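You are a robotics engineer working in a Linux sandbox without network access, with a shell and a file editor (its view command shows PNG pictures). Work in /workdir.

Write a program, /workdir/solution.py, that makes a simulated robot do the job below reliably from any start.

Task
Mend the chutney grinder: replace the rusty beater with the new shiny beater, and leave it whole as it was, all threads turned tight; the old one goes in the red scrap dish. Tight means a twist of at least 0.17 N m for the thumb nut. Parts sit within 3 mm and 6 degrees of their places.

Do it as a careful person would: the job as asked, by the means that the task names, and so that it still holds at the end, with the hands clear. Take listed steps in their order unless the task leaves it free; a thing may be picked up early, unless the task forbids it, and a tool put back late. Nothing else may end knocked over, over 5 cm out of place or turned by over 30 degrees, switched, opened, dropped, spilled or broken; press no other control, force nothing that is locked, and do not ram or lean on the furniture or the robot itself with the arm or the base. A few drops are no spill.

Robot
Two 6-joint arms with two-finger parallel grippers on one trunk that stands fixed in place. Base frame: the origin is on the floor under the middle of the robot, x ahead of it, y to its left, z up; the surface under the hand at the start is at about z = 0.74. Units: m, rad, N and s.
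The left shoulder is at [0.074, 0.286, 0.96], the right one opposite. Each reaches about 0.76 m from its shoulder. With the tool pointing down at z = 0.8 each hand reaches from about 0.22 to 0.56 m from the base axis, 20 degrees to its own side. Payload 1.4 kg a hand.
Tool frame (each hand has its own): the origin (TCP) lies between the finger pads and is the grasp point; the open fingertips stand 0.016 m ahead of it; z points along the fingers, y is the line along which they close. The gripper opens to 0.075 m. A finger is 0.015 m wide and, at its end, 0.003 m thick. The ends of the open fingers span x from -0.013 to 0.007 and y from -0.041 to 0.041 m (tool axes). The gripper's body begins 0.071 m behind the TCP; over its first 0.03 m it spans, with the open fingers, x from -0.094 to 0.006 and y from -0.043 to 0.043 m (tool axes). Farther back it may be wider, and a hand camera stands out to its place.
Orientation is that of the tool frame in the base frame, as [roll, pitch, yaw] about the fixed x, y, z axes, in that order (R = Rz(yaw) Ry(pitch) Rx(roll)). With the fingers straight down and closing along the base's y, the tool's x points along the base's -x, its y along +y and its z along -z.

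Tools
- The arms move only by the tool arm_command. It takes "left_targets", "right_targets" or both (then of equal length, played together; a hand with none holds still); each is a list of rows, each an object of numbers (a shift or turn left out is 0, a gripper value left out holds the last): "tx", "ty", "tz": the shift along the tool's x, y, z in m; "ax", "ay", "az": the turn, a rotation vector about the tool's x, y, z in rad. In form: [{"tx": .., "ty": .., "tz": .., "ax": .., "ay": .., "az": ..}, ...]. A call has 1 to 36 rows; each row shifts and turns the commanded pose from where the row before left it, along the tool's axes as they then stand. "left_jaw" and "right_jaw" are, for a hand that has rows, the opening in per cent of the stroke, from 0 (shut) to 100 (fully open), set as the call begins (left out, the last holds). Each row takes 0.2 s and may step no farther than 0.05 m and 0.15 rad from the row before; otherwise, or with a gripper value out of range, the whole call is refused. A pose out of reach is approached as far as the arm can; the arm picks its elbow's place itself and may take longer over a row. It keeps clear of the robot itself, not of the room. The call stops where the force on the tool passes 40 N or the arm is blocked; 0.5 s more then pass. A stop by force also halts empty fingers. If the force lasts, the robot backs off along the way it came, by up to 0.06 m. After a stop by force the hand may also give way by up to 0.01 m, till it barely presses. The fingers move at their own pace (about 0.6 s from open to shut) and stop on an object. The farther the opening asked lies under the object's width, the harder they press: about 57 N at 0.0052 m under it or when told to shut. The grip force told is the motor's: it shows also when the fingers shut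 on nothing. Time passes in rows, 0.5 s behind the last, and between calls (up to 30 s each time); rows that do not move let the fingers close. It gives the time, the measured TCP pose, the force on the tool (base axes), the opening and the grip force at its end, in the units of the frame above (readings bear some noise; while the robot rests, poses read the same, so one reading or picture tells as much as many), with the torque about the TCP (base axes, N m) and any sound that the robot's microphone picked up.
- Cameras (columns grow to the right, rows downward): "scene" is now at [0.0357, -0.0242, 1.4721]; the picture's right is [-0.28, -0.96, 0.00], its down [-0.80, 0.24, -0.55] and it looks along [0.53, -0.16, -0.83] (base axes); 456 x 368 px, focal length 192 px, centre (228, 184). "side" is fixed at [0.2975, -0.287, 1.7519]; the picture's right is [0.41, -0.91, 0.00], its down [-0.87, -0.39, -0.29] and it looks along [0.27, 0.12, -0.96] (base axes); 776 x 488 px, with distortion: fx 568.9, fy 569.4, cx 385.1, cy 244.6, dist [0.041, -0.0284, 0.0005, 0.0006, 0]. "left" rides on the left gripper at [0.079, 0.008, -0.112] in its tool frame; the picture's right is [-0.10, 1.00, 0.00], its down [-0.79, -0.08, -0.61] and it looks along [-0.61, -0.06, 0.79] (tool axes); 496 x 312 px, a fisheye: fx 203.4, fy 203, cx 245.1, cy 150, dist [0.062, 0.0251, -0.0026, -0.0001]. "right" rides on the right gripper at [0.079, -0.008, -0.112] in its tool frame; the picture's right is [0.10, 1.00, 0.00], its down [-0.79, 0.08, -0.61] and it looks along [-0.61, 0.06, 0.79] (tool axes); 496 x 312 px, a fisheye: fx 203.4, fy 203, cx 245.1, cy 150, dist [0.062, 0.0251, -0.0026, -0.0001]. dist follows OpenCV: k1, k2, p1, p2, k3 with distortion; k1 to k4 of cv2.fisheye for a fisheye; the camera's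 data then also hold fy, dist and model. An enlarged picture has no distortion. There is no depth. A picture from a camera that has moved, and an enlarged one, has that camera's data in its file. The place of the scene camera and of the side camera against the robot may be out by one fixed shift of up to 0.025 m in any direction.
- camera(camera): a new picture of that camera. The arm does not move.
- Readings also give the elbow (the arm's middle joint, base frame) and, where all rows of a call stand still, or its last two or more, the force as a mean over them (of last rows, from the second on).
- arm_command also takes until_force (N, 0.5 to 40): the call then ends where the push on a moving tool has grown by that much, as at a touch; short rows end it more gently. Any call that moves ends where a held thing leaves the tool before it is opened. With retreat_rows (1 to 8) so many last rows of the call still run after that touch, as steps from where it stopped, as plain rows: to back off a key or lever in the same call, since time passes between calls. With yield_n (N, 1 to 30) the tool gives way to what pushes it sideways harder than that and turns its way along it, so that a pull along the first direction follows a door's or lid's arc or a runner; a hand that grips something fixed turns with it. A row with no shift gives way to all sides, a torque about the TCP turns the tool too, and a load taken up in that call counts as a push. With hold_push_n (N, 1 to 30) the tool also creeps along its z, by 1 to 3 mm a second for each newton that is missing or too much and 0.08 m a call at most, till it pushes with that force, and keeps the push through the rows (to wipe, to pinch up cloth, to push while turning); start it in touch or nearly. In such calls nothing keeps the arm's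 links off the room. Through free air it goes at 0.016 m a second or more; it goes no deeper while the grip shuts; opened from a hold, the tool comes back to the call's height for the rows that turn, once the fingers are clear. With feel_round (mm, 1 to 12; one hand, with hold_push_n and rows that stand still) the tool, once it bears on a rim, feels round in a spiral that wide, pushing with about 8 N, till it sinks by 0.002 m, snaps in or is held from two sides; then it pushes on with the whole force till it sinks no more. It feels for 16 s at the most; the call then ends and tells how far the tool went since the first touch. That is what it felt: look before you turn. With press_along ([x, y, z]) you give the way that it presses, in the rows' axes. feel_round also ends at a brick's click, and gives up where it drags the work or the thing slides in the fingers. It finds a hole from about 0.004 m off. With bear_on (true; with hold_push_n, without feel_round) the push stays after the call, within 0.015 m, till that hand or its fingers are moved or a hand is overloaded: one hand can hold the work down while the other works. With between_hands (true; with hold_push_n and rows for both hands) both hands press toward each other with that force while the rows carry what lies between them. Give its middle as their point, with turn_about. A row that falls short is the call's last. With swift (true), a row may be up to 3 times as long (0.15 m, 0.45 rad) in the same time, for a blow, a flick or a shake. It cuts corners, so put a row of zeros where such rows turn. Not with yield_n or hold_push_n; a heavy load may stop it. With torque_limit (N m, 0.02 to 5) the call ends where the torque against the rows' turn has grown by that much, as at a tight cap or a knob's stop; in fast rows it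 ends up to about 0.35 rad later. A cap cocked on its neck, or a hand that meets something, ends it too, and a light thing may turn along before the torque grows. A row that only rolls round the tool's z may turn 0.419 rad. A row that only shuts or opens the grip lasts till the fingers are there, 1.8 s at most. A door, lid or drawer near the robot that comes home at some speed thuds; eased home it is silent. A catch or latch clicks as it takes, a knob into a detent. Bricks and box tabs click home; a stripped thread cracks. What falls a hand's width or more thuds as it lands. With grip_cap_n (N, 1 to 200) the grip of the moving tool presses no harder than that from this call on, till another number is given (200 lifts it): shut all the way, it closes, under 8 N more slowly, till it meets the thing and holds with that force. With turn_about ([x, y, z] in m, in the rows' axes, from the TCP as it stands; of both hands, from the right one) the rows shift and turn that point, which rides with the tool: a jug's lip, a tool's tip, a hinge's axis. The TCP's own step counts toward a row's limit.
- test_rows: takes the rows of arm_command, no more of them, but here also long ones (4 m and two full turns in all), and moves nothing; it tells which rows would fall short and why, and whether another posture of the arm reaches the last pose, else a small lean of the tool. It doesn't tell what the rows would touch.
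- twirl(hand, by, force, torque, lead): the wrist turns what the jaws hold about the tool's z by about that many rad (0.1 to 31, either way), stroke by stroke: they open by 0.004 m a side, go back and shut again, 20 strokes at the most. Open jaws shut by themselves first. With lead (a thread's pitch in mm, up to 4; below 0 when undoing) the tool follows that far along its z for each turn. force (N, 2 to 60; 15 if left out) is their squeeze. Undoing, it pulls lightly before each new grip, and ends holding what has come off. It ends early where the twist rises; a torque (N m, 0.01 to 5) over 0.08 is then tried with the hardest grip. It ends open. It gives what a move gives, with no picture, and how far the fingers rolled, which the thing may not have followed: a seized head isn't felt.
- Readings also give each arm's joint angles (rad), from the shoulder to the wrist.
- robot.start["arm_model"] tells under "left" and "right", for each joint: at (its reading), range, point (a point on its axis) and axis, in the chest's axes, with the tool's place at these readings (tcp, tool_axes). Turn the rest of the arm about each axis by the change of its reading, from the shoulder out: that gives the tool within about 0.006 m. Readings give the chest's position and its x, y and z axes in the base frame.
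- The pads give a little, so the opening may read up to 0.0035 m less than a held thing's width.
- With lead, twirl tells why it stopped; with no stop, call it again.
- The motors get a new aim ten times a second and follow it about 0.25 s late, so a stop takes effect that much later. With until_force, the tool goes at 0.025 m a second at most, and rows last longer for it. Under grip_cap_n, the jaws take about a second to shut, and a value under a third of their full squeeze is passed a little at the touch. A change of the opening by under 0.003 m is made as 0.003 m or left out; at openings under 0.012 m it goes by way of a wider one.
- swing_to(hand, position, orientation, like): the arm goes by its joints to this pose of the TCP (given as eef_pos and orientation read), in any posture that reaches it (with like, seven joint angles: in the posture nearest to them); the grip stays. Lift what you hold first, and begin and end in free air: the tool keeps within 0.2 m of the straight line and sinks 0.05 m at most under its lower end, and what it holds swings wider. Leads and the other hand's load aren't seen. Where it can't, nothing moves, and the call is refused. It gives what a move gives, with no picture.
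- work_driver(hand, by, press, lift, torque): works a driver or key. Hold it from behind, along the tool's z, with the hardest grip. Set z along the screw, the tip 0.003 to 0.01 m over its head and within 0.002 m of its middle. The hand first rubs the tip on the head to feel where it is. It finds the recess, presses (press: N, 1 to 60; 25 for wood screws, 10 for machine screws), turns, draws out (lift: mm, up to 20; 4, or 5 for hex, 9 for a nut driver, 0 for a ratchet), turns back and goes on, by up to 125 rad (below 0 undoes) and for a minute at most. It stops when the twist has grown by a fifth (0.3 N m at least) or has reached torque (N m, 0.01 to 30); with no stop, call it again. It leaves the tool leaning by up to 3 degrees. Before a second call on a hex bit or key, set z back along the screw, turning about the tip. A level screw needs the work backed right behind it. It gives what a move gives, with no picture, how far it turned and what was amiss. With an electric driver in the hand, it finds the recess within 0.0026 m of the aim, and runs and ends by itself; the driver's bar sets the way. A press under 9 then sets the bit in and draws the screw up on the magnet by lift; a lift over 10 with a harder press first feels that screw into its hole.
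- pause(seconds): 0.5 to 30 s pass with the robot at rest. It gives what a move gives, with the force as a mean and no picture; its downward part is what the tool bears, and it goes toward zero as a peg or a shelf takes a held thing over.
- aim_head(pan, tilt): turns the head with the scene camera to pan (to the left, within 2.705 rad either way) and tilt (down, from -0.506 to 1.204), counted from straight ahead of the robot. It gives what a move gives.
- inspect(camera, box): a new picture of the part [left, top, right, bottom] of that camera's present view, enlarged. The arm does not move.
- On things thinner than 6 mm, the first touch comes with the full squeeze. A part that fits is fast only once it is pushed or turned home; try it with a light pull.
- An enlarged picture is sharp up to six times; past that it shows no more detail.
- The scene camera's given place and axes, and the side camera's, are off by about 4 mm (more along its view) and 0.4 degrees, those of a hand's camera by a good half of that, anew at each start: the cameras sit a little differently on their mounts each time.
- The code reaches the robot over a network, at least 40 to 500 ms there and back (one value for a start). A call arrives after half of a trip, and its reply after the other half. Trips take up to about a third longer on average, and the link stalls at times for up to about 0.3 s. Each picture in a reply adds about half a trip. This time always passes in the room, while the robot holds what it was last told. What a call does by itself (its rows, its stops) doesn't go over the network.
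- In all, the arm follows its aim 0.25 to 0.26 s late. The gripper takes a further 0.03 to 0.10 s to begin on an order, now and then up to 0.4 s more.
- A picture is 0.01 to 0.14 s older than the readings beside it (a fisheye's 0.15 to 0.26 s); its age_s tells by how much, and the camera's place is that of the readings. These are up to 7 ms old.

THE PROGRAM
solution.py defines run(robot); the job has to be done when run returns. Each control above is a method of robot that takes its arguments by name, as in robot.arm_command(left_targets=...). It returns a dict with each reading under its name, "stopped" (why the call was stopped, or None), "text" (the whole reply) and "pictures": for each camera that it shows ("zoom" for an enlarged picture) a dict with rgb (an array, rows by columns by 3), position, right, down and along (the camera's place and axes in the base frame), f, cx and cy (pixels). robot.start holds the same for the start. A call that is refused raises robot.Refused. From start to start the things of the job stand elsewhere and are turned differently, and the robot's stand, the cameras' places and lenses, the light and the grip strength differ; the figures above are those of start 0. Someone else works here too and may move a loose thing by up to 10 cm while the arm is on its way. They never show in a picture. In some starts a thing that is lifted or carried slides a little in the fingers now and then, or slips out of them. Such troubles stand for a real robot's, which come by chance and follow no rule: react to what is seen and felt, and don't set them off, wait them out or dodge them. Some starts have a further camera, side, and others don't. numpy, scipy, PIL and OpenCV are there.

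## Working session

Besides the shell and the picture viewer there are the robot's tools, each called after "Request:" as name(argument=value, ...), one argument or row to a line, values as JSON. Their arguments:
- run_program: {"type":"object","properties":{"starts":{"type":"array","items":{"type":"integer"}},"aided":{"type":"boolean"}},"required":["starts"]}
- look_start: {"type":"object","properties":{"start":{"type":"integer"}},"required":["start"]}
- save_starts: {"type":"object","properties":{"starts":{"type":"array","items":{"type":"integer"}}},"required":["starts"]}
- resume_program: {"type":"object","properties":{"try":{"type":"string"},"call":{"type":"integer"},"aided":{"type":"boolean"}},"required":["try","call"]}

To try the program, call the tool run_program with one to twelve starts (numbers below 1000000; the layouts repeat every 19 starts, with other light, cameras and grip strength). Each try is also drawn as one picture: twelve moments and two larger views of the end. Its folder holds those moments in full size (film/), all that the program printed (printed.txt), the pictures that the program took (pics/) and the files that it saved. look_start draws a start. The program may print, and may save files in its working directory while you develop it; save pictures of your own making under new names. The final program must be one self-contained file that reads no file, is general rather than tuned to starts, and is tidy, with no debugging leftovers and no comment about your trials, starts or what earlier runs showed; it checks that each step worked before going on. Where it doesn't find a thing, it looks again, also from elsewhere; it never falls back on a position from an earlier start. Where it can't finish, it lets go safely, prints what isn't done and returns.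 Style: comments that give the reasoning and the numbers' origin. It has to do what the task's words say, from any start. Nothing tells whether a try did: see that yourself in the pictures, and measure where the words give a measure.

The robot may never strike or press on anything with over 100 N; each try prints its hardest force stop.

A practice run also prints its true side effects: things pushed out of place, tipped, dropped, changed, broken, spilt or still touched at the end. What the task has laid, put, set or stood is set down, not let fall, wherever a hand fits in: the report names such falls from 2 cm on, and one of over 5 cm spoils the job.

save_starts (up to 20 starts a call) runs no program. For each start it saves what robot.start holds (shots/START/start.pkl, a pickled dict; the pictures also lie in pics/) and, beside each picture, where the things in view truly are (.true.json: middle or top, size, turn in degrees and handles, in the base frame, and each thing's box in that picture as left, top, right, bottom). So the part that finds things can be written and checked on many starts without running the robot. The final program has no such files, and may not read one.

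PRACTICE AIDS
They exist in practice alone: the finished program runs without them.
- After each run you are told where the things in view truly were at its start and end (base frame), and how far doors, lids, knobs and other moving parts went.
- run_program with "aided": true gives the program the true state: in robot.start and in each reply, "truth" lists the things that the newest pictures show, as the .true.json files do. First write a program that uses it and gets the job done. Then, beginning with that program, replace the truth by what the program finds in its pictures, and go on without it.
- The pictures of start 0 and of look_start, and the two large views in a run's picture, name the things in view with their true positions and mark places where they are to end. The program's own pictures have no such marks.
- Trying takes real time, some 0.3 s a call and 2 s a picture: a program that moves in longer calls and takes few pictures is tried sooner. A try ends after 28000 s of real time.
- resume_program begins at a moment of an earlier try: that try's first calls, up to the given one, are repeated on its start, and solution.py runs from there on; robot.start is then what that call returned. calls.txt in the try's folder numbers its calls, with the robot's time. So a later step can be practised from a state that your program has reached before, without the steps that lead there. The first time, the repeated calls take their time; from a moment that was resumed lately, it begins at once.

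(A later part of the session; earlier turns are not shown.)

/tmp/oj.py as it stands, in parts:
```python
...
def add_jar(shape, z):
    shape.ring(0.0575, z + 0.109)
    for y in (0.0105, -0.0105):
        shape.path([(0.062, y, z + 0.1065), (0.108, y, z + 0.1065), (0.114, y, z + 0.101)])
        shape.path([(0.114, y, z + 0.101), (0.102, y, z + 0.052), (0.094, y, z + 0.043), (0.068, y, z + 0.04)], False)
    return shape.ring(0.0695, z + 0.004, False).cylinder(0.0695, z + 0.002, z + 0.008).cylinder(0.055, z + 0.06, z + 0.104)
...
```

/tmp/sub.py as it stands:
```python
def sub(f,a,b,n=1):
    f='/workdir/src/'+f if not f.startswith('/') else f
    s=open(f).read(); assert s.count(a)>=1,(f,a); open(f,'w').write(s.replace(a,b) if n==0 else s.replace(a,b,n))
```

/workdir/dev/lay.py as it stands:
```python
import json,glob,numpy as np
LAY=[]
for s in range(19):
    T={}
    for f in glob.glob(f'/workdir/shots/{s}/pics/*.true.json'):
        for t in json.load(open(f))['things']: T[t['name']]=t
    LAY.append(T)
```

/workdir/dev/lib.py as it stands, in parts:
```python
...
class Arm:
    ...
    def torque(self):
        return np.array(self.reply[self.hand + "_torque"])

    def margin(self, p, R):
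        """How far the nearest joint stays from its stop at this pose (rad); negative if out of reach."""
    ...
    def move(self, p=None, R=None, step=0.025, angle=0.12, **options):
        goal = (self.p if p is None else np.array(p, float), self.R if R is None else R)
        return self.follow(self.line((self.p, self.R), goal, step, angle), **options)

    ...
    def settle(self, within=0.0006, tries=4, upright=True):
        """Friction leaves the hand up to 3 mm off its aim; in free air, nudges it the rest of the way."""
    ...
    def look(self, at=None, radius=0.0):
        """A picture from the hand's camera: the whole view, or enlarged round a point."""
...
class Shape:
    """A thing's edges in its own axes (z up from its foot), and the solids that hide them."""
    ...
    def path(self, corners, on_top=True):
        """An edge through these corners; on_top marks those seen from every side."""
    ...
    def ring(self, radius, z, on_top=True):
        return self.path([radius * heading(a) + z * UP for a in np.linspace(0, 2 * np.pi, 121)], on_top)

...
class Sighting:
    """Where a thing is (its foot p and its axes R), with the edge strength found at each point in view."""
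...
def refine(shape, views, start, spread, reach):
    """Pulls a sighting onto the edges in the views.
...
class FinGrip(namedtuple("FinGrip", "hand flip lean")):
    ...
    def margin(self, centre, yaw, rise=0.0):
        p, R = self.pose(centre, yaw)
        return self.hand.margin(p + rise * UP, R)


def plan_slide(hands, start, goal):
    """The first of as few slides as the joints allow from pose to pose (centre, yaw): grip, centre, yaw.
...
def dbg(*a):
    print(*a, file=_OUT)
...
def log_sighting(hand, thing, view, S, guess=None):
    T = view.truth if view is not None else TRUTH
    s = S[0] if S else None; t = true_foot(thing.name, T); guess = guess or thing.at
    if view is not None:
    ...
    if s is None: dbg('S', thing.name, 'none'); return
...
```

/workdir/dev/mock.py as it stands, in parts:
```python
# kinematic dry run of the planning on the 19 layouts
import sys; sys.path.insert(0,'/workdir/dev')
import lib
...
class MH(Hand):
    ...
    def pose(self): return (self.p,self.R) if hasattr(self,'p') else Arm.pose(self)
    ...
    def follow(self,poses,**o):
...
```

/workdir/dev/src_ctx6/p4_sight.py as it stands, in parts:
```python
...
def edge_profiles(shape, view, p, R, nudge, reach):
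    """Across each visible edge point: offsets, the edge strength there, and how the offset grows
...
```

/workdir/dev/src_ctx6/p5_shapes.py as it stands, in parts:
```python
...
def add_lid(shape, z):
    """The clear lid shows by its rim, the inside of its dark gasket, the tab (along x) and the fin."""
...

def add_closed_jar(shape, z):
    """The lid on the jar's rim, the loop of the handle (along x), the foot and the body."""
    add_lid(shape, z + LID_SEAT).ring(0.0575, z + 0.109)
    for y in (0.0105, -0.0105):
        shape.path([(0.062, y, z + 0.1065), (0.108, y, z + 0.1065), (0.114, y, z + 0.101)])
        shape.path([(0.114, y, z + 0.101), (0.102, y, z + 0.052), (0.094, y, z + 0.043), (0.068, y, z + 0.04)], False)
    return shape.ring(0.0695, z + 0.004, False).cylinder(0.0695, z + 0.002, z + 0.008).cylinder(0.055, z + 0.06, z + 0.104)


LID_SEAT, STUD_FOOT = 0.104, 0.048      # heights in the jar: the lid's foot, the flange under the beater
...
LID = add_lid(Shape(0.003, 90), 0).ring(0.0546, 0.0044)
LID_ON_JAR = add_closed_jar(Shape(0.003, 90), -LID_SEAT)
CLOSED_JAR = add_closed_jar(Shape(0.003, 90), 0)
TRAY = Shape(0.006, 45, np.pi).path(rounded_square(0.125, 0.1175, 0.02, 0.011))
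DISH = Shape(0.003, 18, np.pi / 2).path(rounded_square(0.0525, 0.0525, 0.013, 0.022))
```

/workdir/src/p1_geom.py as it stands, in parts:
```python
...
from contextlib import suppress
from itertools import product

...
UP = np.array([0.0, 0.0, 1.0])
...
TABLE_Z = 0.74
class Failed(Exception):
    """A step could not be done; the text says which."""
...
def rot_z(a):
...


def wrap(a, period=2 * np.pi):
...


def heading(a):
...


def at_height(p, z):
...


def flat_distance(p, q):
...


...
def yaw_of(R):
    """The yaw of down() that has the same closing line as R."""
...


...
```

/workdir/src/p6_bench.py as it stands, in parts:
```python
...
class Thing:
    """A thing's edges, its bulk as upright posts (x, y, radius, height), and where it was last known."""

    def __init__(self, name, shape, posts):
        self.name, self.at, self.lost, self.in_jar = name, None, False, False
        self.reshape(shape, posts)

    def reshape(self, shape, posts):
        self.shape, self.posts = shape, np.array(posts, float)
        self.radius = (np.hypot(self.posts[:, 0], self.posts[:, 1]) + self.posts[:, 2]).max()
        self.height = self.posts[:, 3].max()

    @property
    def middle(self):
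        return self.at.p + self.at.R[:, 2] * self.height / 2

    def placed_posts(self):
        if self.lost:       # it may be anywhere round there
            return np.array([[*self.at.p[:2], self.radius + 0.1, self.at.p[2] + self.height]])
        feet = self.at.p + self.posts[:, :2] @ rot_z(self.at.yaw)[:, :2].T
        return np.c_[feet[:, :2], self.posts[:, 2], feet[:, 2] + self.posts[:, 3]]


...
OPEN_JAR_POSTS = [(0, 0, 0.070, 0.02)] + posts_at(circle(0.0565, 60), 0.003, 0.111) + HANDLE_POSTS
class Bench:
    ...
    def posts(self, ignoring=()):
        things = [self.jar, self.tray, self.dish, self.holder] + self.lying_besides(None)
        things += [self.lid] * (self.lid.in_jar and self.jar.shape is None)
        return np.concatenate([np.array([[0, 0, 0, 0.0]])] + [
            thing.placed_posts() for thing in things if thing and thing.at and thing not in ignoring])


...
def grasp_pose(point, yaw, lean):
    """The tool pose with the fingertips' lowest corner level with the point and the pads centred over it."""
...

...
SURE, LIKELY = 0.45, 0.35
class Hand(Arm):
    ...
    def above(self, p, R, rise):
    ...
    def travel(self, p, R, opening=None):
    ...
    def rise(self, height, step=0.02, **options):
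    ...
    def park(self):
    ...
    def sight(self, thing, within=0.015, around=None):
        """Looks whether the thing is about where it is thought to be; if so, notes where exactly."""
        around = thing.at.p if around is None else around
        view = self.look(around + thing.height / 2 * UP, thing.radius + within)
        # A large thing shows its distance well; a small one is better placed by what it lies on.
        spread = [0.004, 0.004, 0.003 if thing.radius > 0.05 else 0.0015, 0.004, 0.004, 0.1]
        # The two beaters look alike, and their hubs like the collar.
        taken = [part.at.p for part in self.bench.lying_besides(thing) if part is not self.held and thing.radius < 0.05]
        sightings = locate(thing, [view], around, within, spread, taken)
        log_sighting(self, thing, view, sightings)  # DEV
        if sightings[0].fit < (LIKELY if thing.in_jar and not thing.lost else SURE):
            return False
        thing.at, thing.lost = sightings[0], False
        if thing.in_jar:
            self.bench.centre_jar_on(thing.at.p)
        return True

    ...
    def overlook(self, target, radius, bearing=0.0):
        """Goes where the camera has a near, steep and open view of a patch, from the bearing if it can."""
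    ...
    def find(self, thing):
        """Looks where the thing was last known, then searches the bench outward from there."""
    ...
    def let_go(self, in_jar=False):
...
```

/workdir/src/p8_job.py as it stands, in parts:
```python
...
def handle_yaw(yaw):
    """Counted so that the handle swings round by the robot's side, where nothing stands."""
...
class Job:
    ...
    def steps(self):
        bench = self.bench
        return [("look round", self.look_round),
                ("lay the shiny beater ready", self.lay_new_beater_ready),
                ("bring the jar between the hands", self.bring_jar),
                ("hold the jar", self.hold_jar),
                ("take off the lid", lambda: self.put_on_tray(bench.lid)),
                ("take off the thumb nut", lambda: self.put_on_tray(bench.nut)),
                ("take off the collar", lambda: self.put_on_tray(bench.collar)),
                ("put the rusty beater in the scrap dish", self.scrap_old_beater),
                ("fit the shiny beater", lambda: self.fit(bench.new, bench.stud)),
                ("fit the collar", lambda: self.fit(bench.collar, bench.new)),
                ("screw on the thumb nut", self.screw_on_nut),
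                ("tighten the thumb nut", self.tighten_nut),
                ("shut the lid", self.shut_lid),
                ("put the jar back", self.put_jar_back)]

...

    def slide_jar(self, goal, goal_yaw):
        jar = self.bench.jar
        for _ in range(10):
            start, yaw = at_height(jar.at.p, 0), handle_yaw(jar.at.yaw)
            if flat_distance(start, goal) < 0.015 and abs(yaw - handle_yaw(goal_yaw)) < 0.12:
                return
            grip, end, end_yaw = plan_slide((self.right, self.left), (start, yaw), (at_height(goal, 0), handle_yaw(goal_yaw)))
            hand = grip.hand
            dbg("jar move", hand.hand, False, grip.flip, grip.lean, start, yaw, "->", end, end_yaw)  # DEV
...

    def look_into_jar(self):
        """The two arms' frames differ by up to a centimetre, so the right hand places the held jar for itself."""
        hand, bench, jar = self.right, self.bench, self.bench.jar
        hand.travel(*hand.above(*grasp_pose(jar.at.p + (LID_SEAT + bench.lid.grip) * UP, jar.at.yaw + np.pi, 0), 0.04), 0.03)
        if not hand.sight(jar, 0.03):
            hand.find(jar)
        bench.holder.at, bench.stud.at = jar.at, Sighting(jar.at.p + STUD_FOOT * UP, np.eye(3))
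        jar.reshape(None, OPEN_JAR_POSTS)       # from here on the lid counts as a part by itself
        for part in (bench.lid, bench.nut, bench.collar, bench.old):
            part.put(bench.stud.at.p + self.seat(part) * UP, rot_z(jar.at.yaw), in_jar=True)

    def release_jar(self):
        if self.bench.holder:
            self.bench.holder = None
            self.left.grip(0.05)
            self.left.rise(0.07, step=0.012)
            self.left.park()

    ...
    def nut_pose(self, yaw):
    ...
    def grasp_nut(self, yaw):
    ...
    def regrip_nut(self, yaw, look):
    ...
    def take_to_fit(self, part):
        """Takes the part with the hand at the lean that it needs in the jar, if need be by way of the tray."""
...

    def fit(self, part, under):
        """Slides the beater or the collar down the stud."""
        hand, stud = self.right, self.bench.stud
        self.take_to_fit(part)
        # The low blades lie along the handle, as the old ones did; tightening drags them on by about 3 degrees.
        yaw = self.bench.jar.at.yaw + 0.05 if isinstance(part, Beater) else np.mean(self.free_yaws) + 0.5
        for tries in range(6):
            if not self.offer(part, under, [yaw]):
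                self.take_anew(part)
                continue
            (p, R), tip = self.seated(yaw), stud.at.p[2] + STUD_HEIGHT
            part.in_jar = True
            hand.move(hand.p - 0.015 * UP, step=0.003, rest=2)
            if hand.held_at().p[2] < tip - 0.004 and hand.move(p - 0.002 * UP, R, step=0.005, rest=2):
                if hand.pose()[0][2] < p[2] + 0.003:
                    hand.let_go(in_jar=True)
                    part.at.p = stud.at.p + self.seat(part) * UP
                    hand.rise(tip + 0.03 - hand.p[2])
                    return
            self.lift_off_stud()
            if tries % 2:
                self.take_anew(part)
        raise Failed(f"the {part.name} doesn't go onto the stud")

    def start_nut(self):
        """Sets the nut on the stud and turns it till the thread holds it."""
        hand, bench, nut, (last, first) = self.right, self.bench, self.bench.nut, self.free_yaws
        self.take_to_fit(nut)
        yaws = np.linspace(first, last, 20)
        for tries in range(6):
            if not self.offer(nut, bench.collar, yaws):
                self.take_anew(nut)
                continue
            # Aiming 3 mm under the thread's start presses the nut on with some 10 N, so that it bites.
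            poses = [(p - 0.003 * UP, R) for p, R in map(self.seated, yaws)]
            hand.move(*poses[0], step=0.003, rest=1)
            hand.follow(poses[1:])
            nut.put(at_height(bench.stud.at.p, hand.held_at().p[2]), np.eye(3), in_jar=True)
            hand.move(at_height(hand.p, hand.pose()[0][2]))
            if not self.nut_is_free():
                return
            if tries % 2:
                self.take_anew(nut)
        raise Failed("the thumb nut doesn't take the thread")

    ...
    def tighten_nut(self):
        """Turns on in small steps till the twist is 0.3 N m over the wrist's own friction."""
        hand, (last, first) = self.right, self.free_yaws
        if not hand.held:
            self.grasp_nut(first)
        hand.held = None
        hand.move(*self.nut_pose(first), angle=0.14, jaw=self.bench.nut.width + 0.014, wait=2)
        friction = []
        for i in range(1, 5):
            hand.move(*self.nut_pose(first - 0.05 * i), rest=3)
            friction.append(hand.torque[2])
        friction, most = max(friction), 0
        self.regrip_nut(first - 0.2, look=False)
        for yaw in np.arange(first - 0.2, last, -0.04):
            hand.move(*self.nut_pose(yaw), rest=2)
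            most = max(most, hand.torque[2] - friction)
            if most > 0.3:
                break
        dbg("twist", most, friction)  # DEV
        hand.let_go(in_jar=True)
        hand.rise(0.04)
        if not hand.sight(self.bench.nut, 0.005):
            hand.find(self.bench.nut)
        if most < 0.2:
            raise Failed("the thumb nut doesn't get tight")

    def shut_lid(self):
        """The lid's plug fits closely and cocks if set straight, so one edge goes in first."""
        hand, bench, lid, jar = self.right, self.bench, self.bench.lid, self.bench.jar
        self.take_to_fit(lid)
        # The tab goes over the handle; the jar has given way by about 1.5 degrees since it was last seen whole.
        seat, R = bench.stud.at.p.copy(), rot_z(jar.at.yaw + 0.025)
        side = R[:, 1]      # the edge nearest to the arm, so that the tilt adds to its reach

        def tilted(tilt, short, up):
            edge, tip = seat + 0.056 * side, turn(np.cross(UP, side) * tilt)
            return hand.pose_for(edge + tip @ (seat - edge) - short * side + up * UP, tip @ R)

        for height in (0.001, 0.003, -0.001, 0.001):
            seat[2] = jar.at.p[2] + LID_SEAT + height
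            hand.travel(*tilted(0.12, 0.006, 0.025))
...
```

```bash
cd /workdir && cp -r src dev/src_ctx7 && cat > /tmp/ed.py <<'EOF'
import sys; sys.path.insert(0,'/workdir/dev')
from sub import sub
sub('src/p5_shapes.py','''def add_closed_jar(shape, z):
    """The lid on the jar's rim, the loop of the handle (along x), the foot and the body."""
    add_lid(shape, z + LID_SEAT).ring(0.0575, z + 0.109)
''','''def add_jar(shape, z):
    """The rim, the loop of the handle (along x), the foot and the body."""
    shape.ring(0.0575, z + 0.109)
''')
sub('src/p5_shapes.py','''LID_ON_JAR = add_closed_jar(Shape(0.003, 90), -LID_SEAT)
CLOSED_JAR = add_closed_jar(Shape(0.003, 90), 0)
''','''LID_ON_JAR = add_jar(add_lid(Shape(0.003, 90), 0), -LID_SEAT)
CLOSED_JAR = add_jar(add_lid(Shape(0.003, 90), LID_SEAT), 0)
OPEN_JAR = add_jar(Shape(0.003, 90), 0)
''')
sub('src/p6_bench.py','self.jar.shape is None','self.jar.shape is OPEN_JAR')
sub('src/p6_bench.py','''        log_sighting(self, thing, view, sightings)  # DEV
        if sightings[0].fit < (LIKELY if thing.in_jar and not thing.lost else SURE):
            return False
        thing.at, thing.lost = sightings[0], False
''','''        found = sightings[0]
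        if thing.radius > 0.05 and not thing.lost and flat_distance(found.p, thing.at.p) < 0.02:
            # Few of its edges tell the turn, so a thing that hasn't moved has turned only if that shows clearly.
            kept = refine(thing.shape, [view], Sighting(found.p, rot_z(thing.at.yaw)), spread, 0.006)
            if abs(wrap(found.yaw - kept.yaw)) > 0.3 and kept.evidence > 0.9 * found.evidence:
                dbg("NOTE kept yaw", kept.evidence, found.evidence, kept.yaw, found.yaw)  # DEV
                found = kept
        log_sighting(self, thing, view, [found] + sightings[1:])  # DEV
        if found.fit < (LIKELY if thing.in_jar and not thing.lost else SURE):
            return False
        thing.at, thing.lost = found, False
''')
s=open('src/p8_job.py').read()
a=s.index('    def slide_jar(');b=s.index('    @property\n    def work_place')
s=s[:a]+'''    def come_over_fin(self, grip):
        """Goes to just over the lid's fin, as this hand's own camera shows it. False if the grip can't reach it."""
        hand, jar = grip.hand, self.bench.jar
        (self.left if hand is self.right else self.right).park()
        for _ in range(3):
            before = jar.at
            if grip.margin(before.p, before.yaw) < 0:
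                break
            hand.travel(*hand.above(*grip.pose(before.p, before.yaw), 0.045), 0.04)
            if not hand.sight(jar, 0.03):
                hand.find(jar)
            elif flat_distance(jar.at.p, before.p) < 0.02 and abs(wrap(jar.at.yaw - before.yaw)) < 0.15:
                return True
        return False

    def slide_jar(self, goal, goal_yaw):
        jar = self.bench.jar
        for _ in range(10):
            start, yaw = at_height(jar.at.p, 0), handle_yaw(jar.at.yaw)
            if flat_distance(start, goal) < 0.015 and abs(yaw - handle_yaw(goal_yaw)) < 0.12:
                return
            grip, end, end_yaw = plan_slide((self.right, self.left), (start, yaw), (at_height(goal, 0), handle_yaw(goal_yaw)))
            dbg("jar move", grip.hand.hand, False, grip.flip, grip.lean, start, yaw, "->", end, end_yaw)  # DEV
            if self.come_over_fin(grip):
                self.slide_once(grip, end, end_yaw)
        raise Failed("the jar doesn't slide to where it should")

    def slide_once(self, grip, end, end_yaw):
        """Takes the fin and slides the jar toward that place and turn, as far as the joints allow."""
        hand, jar = grip.hand, self.bench.jar
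        start, yaw = at_height(jar.at.p, 0), handle_yaw(jar.at.yaw)
        n = int(max(abs(end_yaw - yaw) / 0.08, flat_distance(start, end) / 0.008)) + 2
        way = [(start + (end - start) * share, yaw + (end_yaw - yaw) * share) for share in np.arange(n + 1) / n]
        way = list(takewhile(lambda station: grip.margin(*station) > 0, way))
        if len(way) < 3:
            return
        poses = [grip.pose(*station) for station in way]
        hand.move(*hand.above(*poses[0], 0.025))
        if hand.move(*poses[0], step=0.008, rest=1):
            hand.settle(0.001, tries=3)
            if abs(hand.grip(0) - self.bench.lid.width) < 0.003:
                self.home = self.home or jar.at
                # Taking most of the jar's weight lets it slide without tipping; lifting it would pull the lid off.
                hand.follow([(p + 0.002 * UP, R) for p, R in poses] + poses[-1:], rest=1)
                p, R = hand.pose()
                jar.at = Sighting(at_height(way[-1][0] + p - poses[-1][0], TABLE_Z), rot_z(yaw_of(R) - grip.flip))
        hand.grip(0.04)
        hand.rise(0.045)
        if not hand.sight(jar, 0.03):
            hand.find(jar)

'''+s[b:]
open('src/p8_job.py','w').write(s)
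sub('src/p1_geom.py','from itertools import product','from itertools import product, takewhile')
sub('src/p8_job.py','''    def look_into_jar(self):
        """The two arms' frames differ by up to a centimetre, so the right hand places the held jar for itself."""
        hand, bench, jar = self.right, self.bench, self.bench.jar
        hand.travel(*hand.above(*grasp_pose(jar.at.p + (LID_SEAT + bench.lid.grip) * UP, jar.at.yaw + np.pi, 0), 0.04), 0.03)
''','''    def hover_over_jar(self):
        """From here the right hand's camera has the held jar's rim and handle in full view."""
        jar = self.bench.jar.at
        p, R = grasp_pose(jar.p + (LID_SEAT + self.bench.lid.grip) * UP, jar.yaw + np.pi, 0)
        self.right.travel(*self.right.above(p, R, 0.04), 0.03)

    def look_into_jar(self):
        """The two arms' frames differ by up to 2 cm, so the right hand places the held jar for itself."""
        hand, bench, jar = self.right, self.bench, self.bench.jar
        self.hover_over_jar()
''')
sub('src/p8_job.py','jar.reshape(None, OPEN_JAR_POSTS)       # from','jar.reshape(OPEN_JAR, OPEN_JAR_POSTS)       # from')
sub('src/p8_job.py','''    def release_jar(self):
''','''    def look_at_handle(self):
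        """Working the nut turns the held jar by some degrees, and the beater and the lid line up with its handle."""
        hand, jar = self.right, self.bench.jar.at
        for _ in range(2):
            self.hover_over_jar()
            view = hand.look(jar.p + LID_SEAT * UP + 0.03 * heading(jar.yaw), 0.1)
            starts = [Sighting(jar.p, rot_z(jar.yaw + off)) for off in np.arange(-6, 7) * 0.035]
            found = max((refine(OPEN_JAR, [view], start, [0.004] * 5 + [0.1], 0.006) for start in starts),
                        key=lambda sighting: sighting.evidence)
            log_sighting(hand, self.bench.jar, view, [found])  # DEV
            if found.fit > SURE:
                jar.R = rot_z(found.yaw)
                return
        print("The jar's handle doesn't show clearly; going by how it stood when the lid came off.")

    def release_jar(self):
''')
sub('src/p8_job.py','''("fit the shiny beater", lambda: self.fit(bench.new, bench.stud)),''','''("fit the shiny beater", self.fit_new_beater),''')
sub('src/p8_job.py','''lambda: self.fit(bench.collar, bench.new)),''','''lambda: self.fit(bench.collar, bench.new, np.mean(self.free_yaws) + 0.5)),''')
sub('src/p8_job.py','''    def fit(self, part, under):
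        """Slides the beater or the collar down the stud."""
        hand, stud = self.right, self.bench.stud
        self.take_to_fit(part)
        # The low blades lie along the handle, as the old ones did; tightening drags them on by about 3 degrees.
        yaw = self.bench.jar.at.yaw + 0.05 if isinstance(part, Beater) else np.mean(self.free_yaws) + 0.5
''','''    def fit(self, part, under, yaw):
        """Slides the beater or the collar down the stud."""
        hand, stud = self.right, self.bench.stud
        self.take_to_fit(part)
''')
sub('src/p8_job.py','''    def start_nut(self):
''','''    def fit_new_beater(self):
        """The low blades lie along the handle, as the old ones did; the nut will drag them back by a degree."""
        self.look_at_handle()
        self.fit(self.bench.new, self.bench.stud, self.bench.jar.at.yaw + 0.02)

    def start_nut(self):
''')
sub('src/p8_job.py','''        self.take_to_fit(lid)
        # The tab goes over the handle; the jar has given way by about 1.5 degrees since it was last seen whole.
        seat, R = bench.stud.at.p.copy(), rot_z(jar.at.yaw + 0.025)
''','''        self.look_at_handle()
        self.take_to_fit(lid)
        seat, R = bench.stud.at.p.copy(), rot_z(jar.at.yaw)     # the tab goes over the handle
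''')
sub('src/p8_job.py','''        """Turns on in small steps till the twist is 0.3 N m over the wrist's own friction."""''','''        """Turns on in small steps to twice the 0.17 N m asked, for the wrist's friction blurs the reading."""''')
sub('src/p8_job.py','if most > 0.3:','if most > 0.35:')
EOF
python3 /tmp/ed.py && cat > dev/hooks.py <<'EOF'


def undo_test(job, label):
    hand, bench = job.right, job.bench
    last, first = job.free_yaws
    job.grasp_nut(last + 0.3); hand.held = None
    hand.move(*job.nut_pose(last), jaw=bench.nut.width + 0.014, wait=2)
    fr = []
    for k in range(1, 5):
        hand.move(*job.nut_pose(last + 0.05 * k), rest=3); fr.append(hand.torque[2])
    job.regrip_nut(last + 0.2, look=False); tq = []
    for k in range(1, 25):
        hand.move(*job.nut_pose(last + 0.2 + 0.025 * k), rest=2); tq.append(hand.torque[2])
    dbg('NOTE undo', label, 'friction', np.round(fr, 2), 'torque', np.round(tq, 2))


def before_step(job, i):
    if i == 5:
        undo_test(job, 'factory'); job.right.let_go(in_jar=True); job.right.rise(0.04)
    if i == 12:
        undo_test(job, 'mine'); job.tighten_nut()
EOF
dev/b.sh && cat dev/mock.py | head -60
```

```text
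# kinematic dry run of the planning on the 19 layouts
import sys; sys.path.insert(0,'/workdir/dev')
import lib
from lib import *
from lay import LAY
import traceback
START=pickle.load(open('/workdir/shots/0/start.pkl','rb'))
class Rob:
    start=START
    class Refused(Exception): pass
LOG=[]
class MH(Hand):
    _w=0.075; rows=0; want=0.0; heard='pop snap'; tq=0
    def pose(self): return (self.p,self.R) if hasattr(self,'p') else Arm.pose(self)
    width=property(lambda s:s._w)
    force=property(lambda s:np.array([0,0,s.fz]));fz=0
    torque=property(lambda s:np.array([0,0,s.tq]))
    def reset(self): self.command=forward(self.hand,self.errors.joints_for(self.p,self.R));self.trim=np.zeros(3);self.unsure=False
    def _send(self,rows,jaw=None,**o):
        MH.rows+=len(rows)+4
        if jaw is not None: self._w=jaw if jaw>0 else self.want
        if 'torque_limit' in o: 
            self.n=getattr(self,'n',0)+1
            return self.n<14
        return True
    def follow(self,poses,**o):
        m=min(self.margin(*x) for x in poses);self.worst=min(getattr(self,'worst',9),m)
        return super().follow(poses,**o)
    def sight(self,thing,within=0,around=None):
        thing.lost=False
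        MH.looks+=1
        if thing is self.bench.jar and thing.shape is CLOSED_JAR: self.want=0.0133
        lens=self.lens_at(self.p,self.R);P,_=thing.shape.seen_from((lens.p-thing.at.p)@thing.at.R);P=thing.at.p+P@thing.at.R.T
        v=lens.shows(P,lens.project(P)).mean()
        if v<0.6: LOG.append('vis:%s%.2f'%(thing.name,v))
        return True
    def still_there(self,t): MH.looks+=1;return True
    def check_hold(self): MH.looks+=1;return True
    def best_of(self,plans,opening,ignoring=()):
        b=super().best_of(plans,opening,ignoring)
        if b and isinstance(b.detail,tuple): self.want=b.detail[1]
        self.last=b and (b,self.margin(b.p,b.R),self.clearance([(b.p,b.R)],opening,ignoring,True))
        return b
    def grasp(self,part,planner):
        self.want=part.width;return super().grasp(part,planner)
    def grip(self,o,**k):
        if o==0 and self.p[2]<0.83 and self.R[2,2]>-0.8 and self.bench.jar.at and flat_distance(self.p,self.bench.jar.at.p)<0.115 and self.p[2]>0.8: self.want=0.021
        if getattr(self,'last',None) and np.linalg.norm(self.last[0].p-self.p)<0.003:
            b,m,c=self.last;self.last=None
            LOG.append('%s[L%.2f r%.1f m%.2f c%.0f%s]'%('G' if o==0 else 'P',np.arccos(-b.R[2,2]),wrap(yaw_of(b.R)-self.azimuth(b.p)),m,c*1e3,' fall%.0f'%(b.detail*1e3) if isinstance(b.detail,float) else ' blade' if b.detail and b.detail[1]<0.01 else ''))
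        return super().grip(o,**k)
def dry(n,T=None,verbose=False,rng=None):
    T=T or LAY[n];lib.Hand=MH;LOG.clear();MH.rows=MH.looks=0
    lib.dbg=lambda *a:(LOG.append('jar:%s%s%.2f'%(a[1][0],'H' if a[2] else 'f',a[4])) if a[0]=='jar move' else LOG.append('room%.2f/%.0f'%(a[1],a[2]*1e3)) if a[0]=='NOTE room' else None)
    lib.log_sighting=lambda *a:None
    j=Job(Rob);b=j.bench
    for h in (j.left,j.right):
        h.p,h.R=h.parked,down(0)
        if rng is not None: h.errors.x[1:6]=rng.normal(0,1,5)*[.01,.01,.05,.05,.05]
    for t in (b.jar,b.tray,b.dish,b.new):Traceback (most recent call last):
  File "/tmp/ed.py", line 3, in <module>
    sub('src/p5_shapes.py','''def add_closed_jar(shape, z):
    ~~~^^^^^^^^^^^^^^^^^^^^^^^^^^^^^^^^^^^^^^^^^^^^^^^^^^^^
        """The lid on the jar's rim, the loop of the handle (along x), the foot and the body."""
        ^^^^^^^^^^^^^^^^^^^^^^^^^^^^^^^^^^^^^^^^^^^^^^^^^^^^^^^^^^^^^^^^^^^^^^^^^^^^^^^^^^^^^^^^
    ...<3 lines>...
        shape.ring(0.0575, z + 0.109)
        ^^^^^^^^^^^^^^^^^^^^^^^^^^^^^
    ''')
    ^^^^
  File "/workdir/dev/sub.py", line 3, in sub
    s=open(f).read(); assert s.count(a)>=1,(f,a); open(f,'w').write(s.replace(a,b) if n==0 else s.replace(a,b,n))
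      ~~~~^^^
FileNotFoundError: [Errno 2] No such file or directory: '/workdir/src/src/p5_shapes.py'
```

```bash
cd /workdir && sed -i "s#sub('src/#sub('#" /tmp/ed.py && python3 - <<'EOF'
s=open('/tmp/ed.py').read()
a=s.index('    def look_at_handle(self):');b=s.index("    def release_jar(self):\n''')",a)
s=s[:a]+'''    def look_at_handle(self):
        """Working the nut turns the held jar by some degrees, and the beater and the lid line up with its handle."""
        hand, jar = self.right, self.bench.jar.at
        middle = jar.p + LID_SEAT * UP + 0.03 * heading(jar.yaw)
        starts = [Sighting(jar.p, rot_z(jar.yaw + off)) for off in np.arange(-6, 7) * 0.035]
        self.hover_over_jar()
        for bearing in (0.6, 0.0, -0.6):
            view = hand.look(middle, 0.1)
            found = strongest(refine(OPEN_JAR, [view], start, [0.004] * 5 + [0.1], 0.006) for start in starts)
            log_sighting(hand, self.bench.jar, view, [found])  # DEV
            if found.fit > SURE:
                jar.R = rot_z(found.yaw)
                return
            hand.overlook(middle, 0.08, bearing)

'''+s[b:]
s+='''
sub('p4_sight.py','def edge_profiles(','def strongest(sightings):\\n    return max(sightings, key=lambda sighting: sighting.evidence)\\n\\n\\ndef edge_profiles(')
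sub('p6_bench.py',"""    slid = max(slid, key=lambda sighting: sighting.evidence)
    slid = max([slid, refine(shape, [view], slid, [0.003] * 3 + [0.1] * 3, 0.002)], key=lambda sighting: sighting.evidence)
""","""    slid = strongest(slid)
    slid = strongest([slid, refine(shape, [view], slid, [0.003] * 3 + [0.1] * 3, 0.002)])
""")
'''
open('/tmp/ed.py','w').write(s)
EOF
python3 /tmp/ed.py && cat > dev/hooks.py <<'EOF'


def undo_test(job, label):
    hand, bench = job.right, job.bench
    last, first = job.free_yaws
    job.grasp_nut(last + 0.3); hand.held = None
    hand.move(*job.nut_pose(last), jaw=bench.nut.width + 0.014, wait=2)
    fr = []
    for k in range(1, 5):
        hand.move(*job.nut_pose(last + 0.05 * k), rest=3); fr.append(hand.torque[2])
    job.regrip_nut(last + 0.2, look=False); tq = []
    for k in range(1, 25):
        hand.move(*job.nut_pose(last + 0.2 + 0.025 * k), rest=2); tq.append(hand.torque[2])
    dbg('NOTE undo', label, 'friction', np.round(fr, 2), 'torque', np.round(tq, 2))


def before_step(job, i):
    if i == 5:
        undo_test(job, 'factory'); job.right.let_go(in_jar=True); job.right.rise(0.04)
    if i == 12:
        undo_test(job, 'mine'); job.tighten_nut()
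EOF
dev/b.sh && sed -n 60,100p dev/mock.py; diff -r src dev/src_ctx7 | wc -l
```

```text
    for t in (b.jar,b.tray,b.dish,b.new):
        p,y,_=true_foot(t.name,T);t.at=Sighting(at_height(p,0.74),rot_z(np.radians(y)))
    b.tray.at.R=rot_z(b.tray.at.yaw+np.pi/2);b.limit=b.tray.at.p[1]-0.12
    g=b.new.at;b.new.at=None;b.new.lost=False;lib.search=lambda *a,**k:[g];j.views=[]
    cnt=[0]
    def free():
        cnt[0]+=1
        if cnt[0]==4: j.undone,b.nut.in_jar=6,False
        return cnt[0]==4
    j.nut_is_free=free
    t0=time.time()
    for i,(what,step) in enumerate(j.steps()):
        if i==0: continue
        LOG.append('|%d'%i)
        if 'tighten' in what: MH.torque=property(lambda s:np.array([0,0,(j.free_yaws[1]-yaw_of(s.R))*0.5]))
        try: step()
        except Failed as e: LOG.append('FAILED '+str(e));break
    print(n,' '.join(LOG),'worst %.2f %.2f'%(j.left.worst if hasattr(j.left,'worst') else 9,j.right.worst),'t%d looks%d cpu%.0f'%(MH.rows*0.2,MH.looks,time.time()-t0))
if __name__=='__main__':
    for n in [int(a) for a in sys.argv[1:]] or range(19): dry(n)
197
```

```bash
cd /workdir && python3 - <<'EOF'
s=open('dev/mock.py').read()
s=s.replace("    j.nut_is_free=free\n","    j.nut_is_free=free; j.look_at_handle=j.hover_over_jar\n")
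open('dev/mock.py','w').write(s)
EOF
nproc; (for k in "0 1 2 3 4" "5 6 7 8 9" "10 11 12 13 14" "15 16 17 18"; do timeout 550 python3 dev/mock.py $k > "/tmp/mock_${k%% *}.txt" 2>&1 & done; wait); cat /tmp/mock_*.txt | grep -o "^[0-9]* \|jar:[^ ]*\|FAILED.*\|worst.*\|Error.*" | tr '\n' ' ' | sed 's/cpu[0-9]* /\n/g'
```

```text
2
0  jar:rf0.00 jar:rf0.00 worst 0.14 0.10 t638 looks44 
1  jar:rf0.00 jar:rf0.00 worst 0.14 0.10 t626 looks44 
2  jar:lf-0.25 jar:rf0.25 jar:rf0.25 jar:lf-0.25 worst 0.11 0.10 t670 looks48 
3  jar:lf0.25 jar:rf0.25 jar:rf0.25 jar:lf0.25 worst 0.11 0.10 t675 looks48 
4  jar:lf-0.25 jar:rf0.50 jar:rf0.00 jar:lf-0.25 worst 0.10 0.10 t668 looks48 
10  jar:rf0.50 jar:rf0.50 worst 0.14 0.10 t626 looks44 
11  jar:lf0.25 jar:rf0.25 jar:rf0.25 jar:lf0.25 worst 0.12 0.10 t677 looks48 
12  jar:lf0.00 jar:rf0.50 jar:rf0.50 jar:lf0.00 worst 0.10 0.10 t670 looks48 
13  jar:rf0.25 jar:rf0.25 worst 0.14 0.10 t626 looks44 
14  jar:rf0.25 jar:rf0.25 worst 0.14 0.10 t631 looks44 
15  jar:rf0.25 jar:rf0.25 worst 0.14 0.10 t626 looks44 
16  jar:rf0.00 jar:rf0.00 worst 0.14 0.10 t636 looks44 
17  jar:rf0.25 jar:rf0.25 worst 0.14 0.10 t628 looks44 
18  jar:lf0.50 jar:rf0.50 jar:rf0.25 jar:lf0.50 worst 0.10 0.10 t677 looks48 
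5  jar:rf0.25 jar:rf0.25 worst 0.14 0.10 t629 looks44 
6  jar:rf0.00 jar:rf0.00 worst 0.14 0.13 t626 looks44 
7  jar:rf0.50 jar:rf0.50 worst 0.14 0.10 t630 looks44 
8  jar:rf0.00 jar:rf0.00 worst 0.14 0.10 t628 looks44 
9  jar:rf0.00 jar:rf0.00 worst 0.14 0.10 t637 looks44 
```

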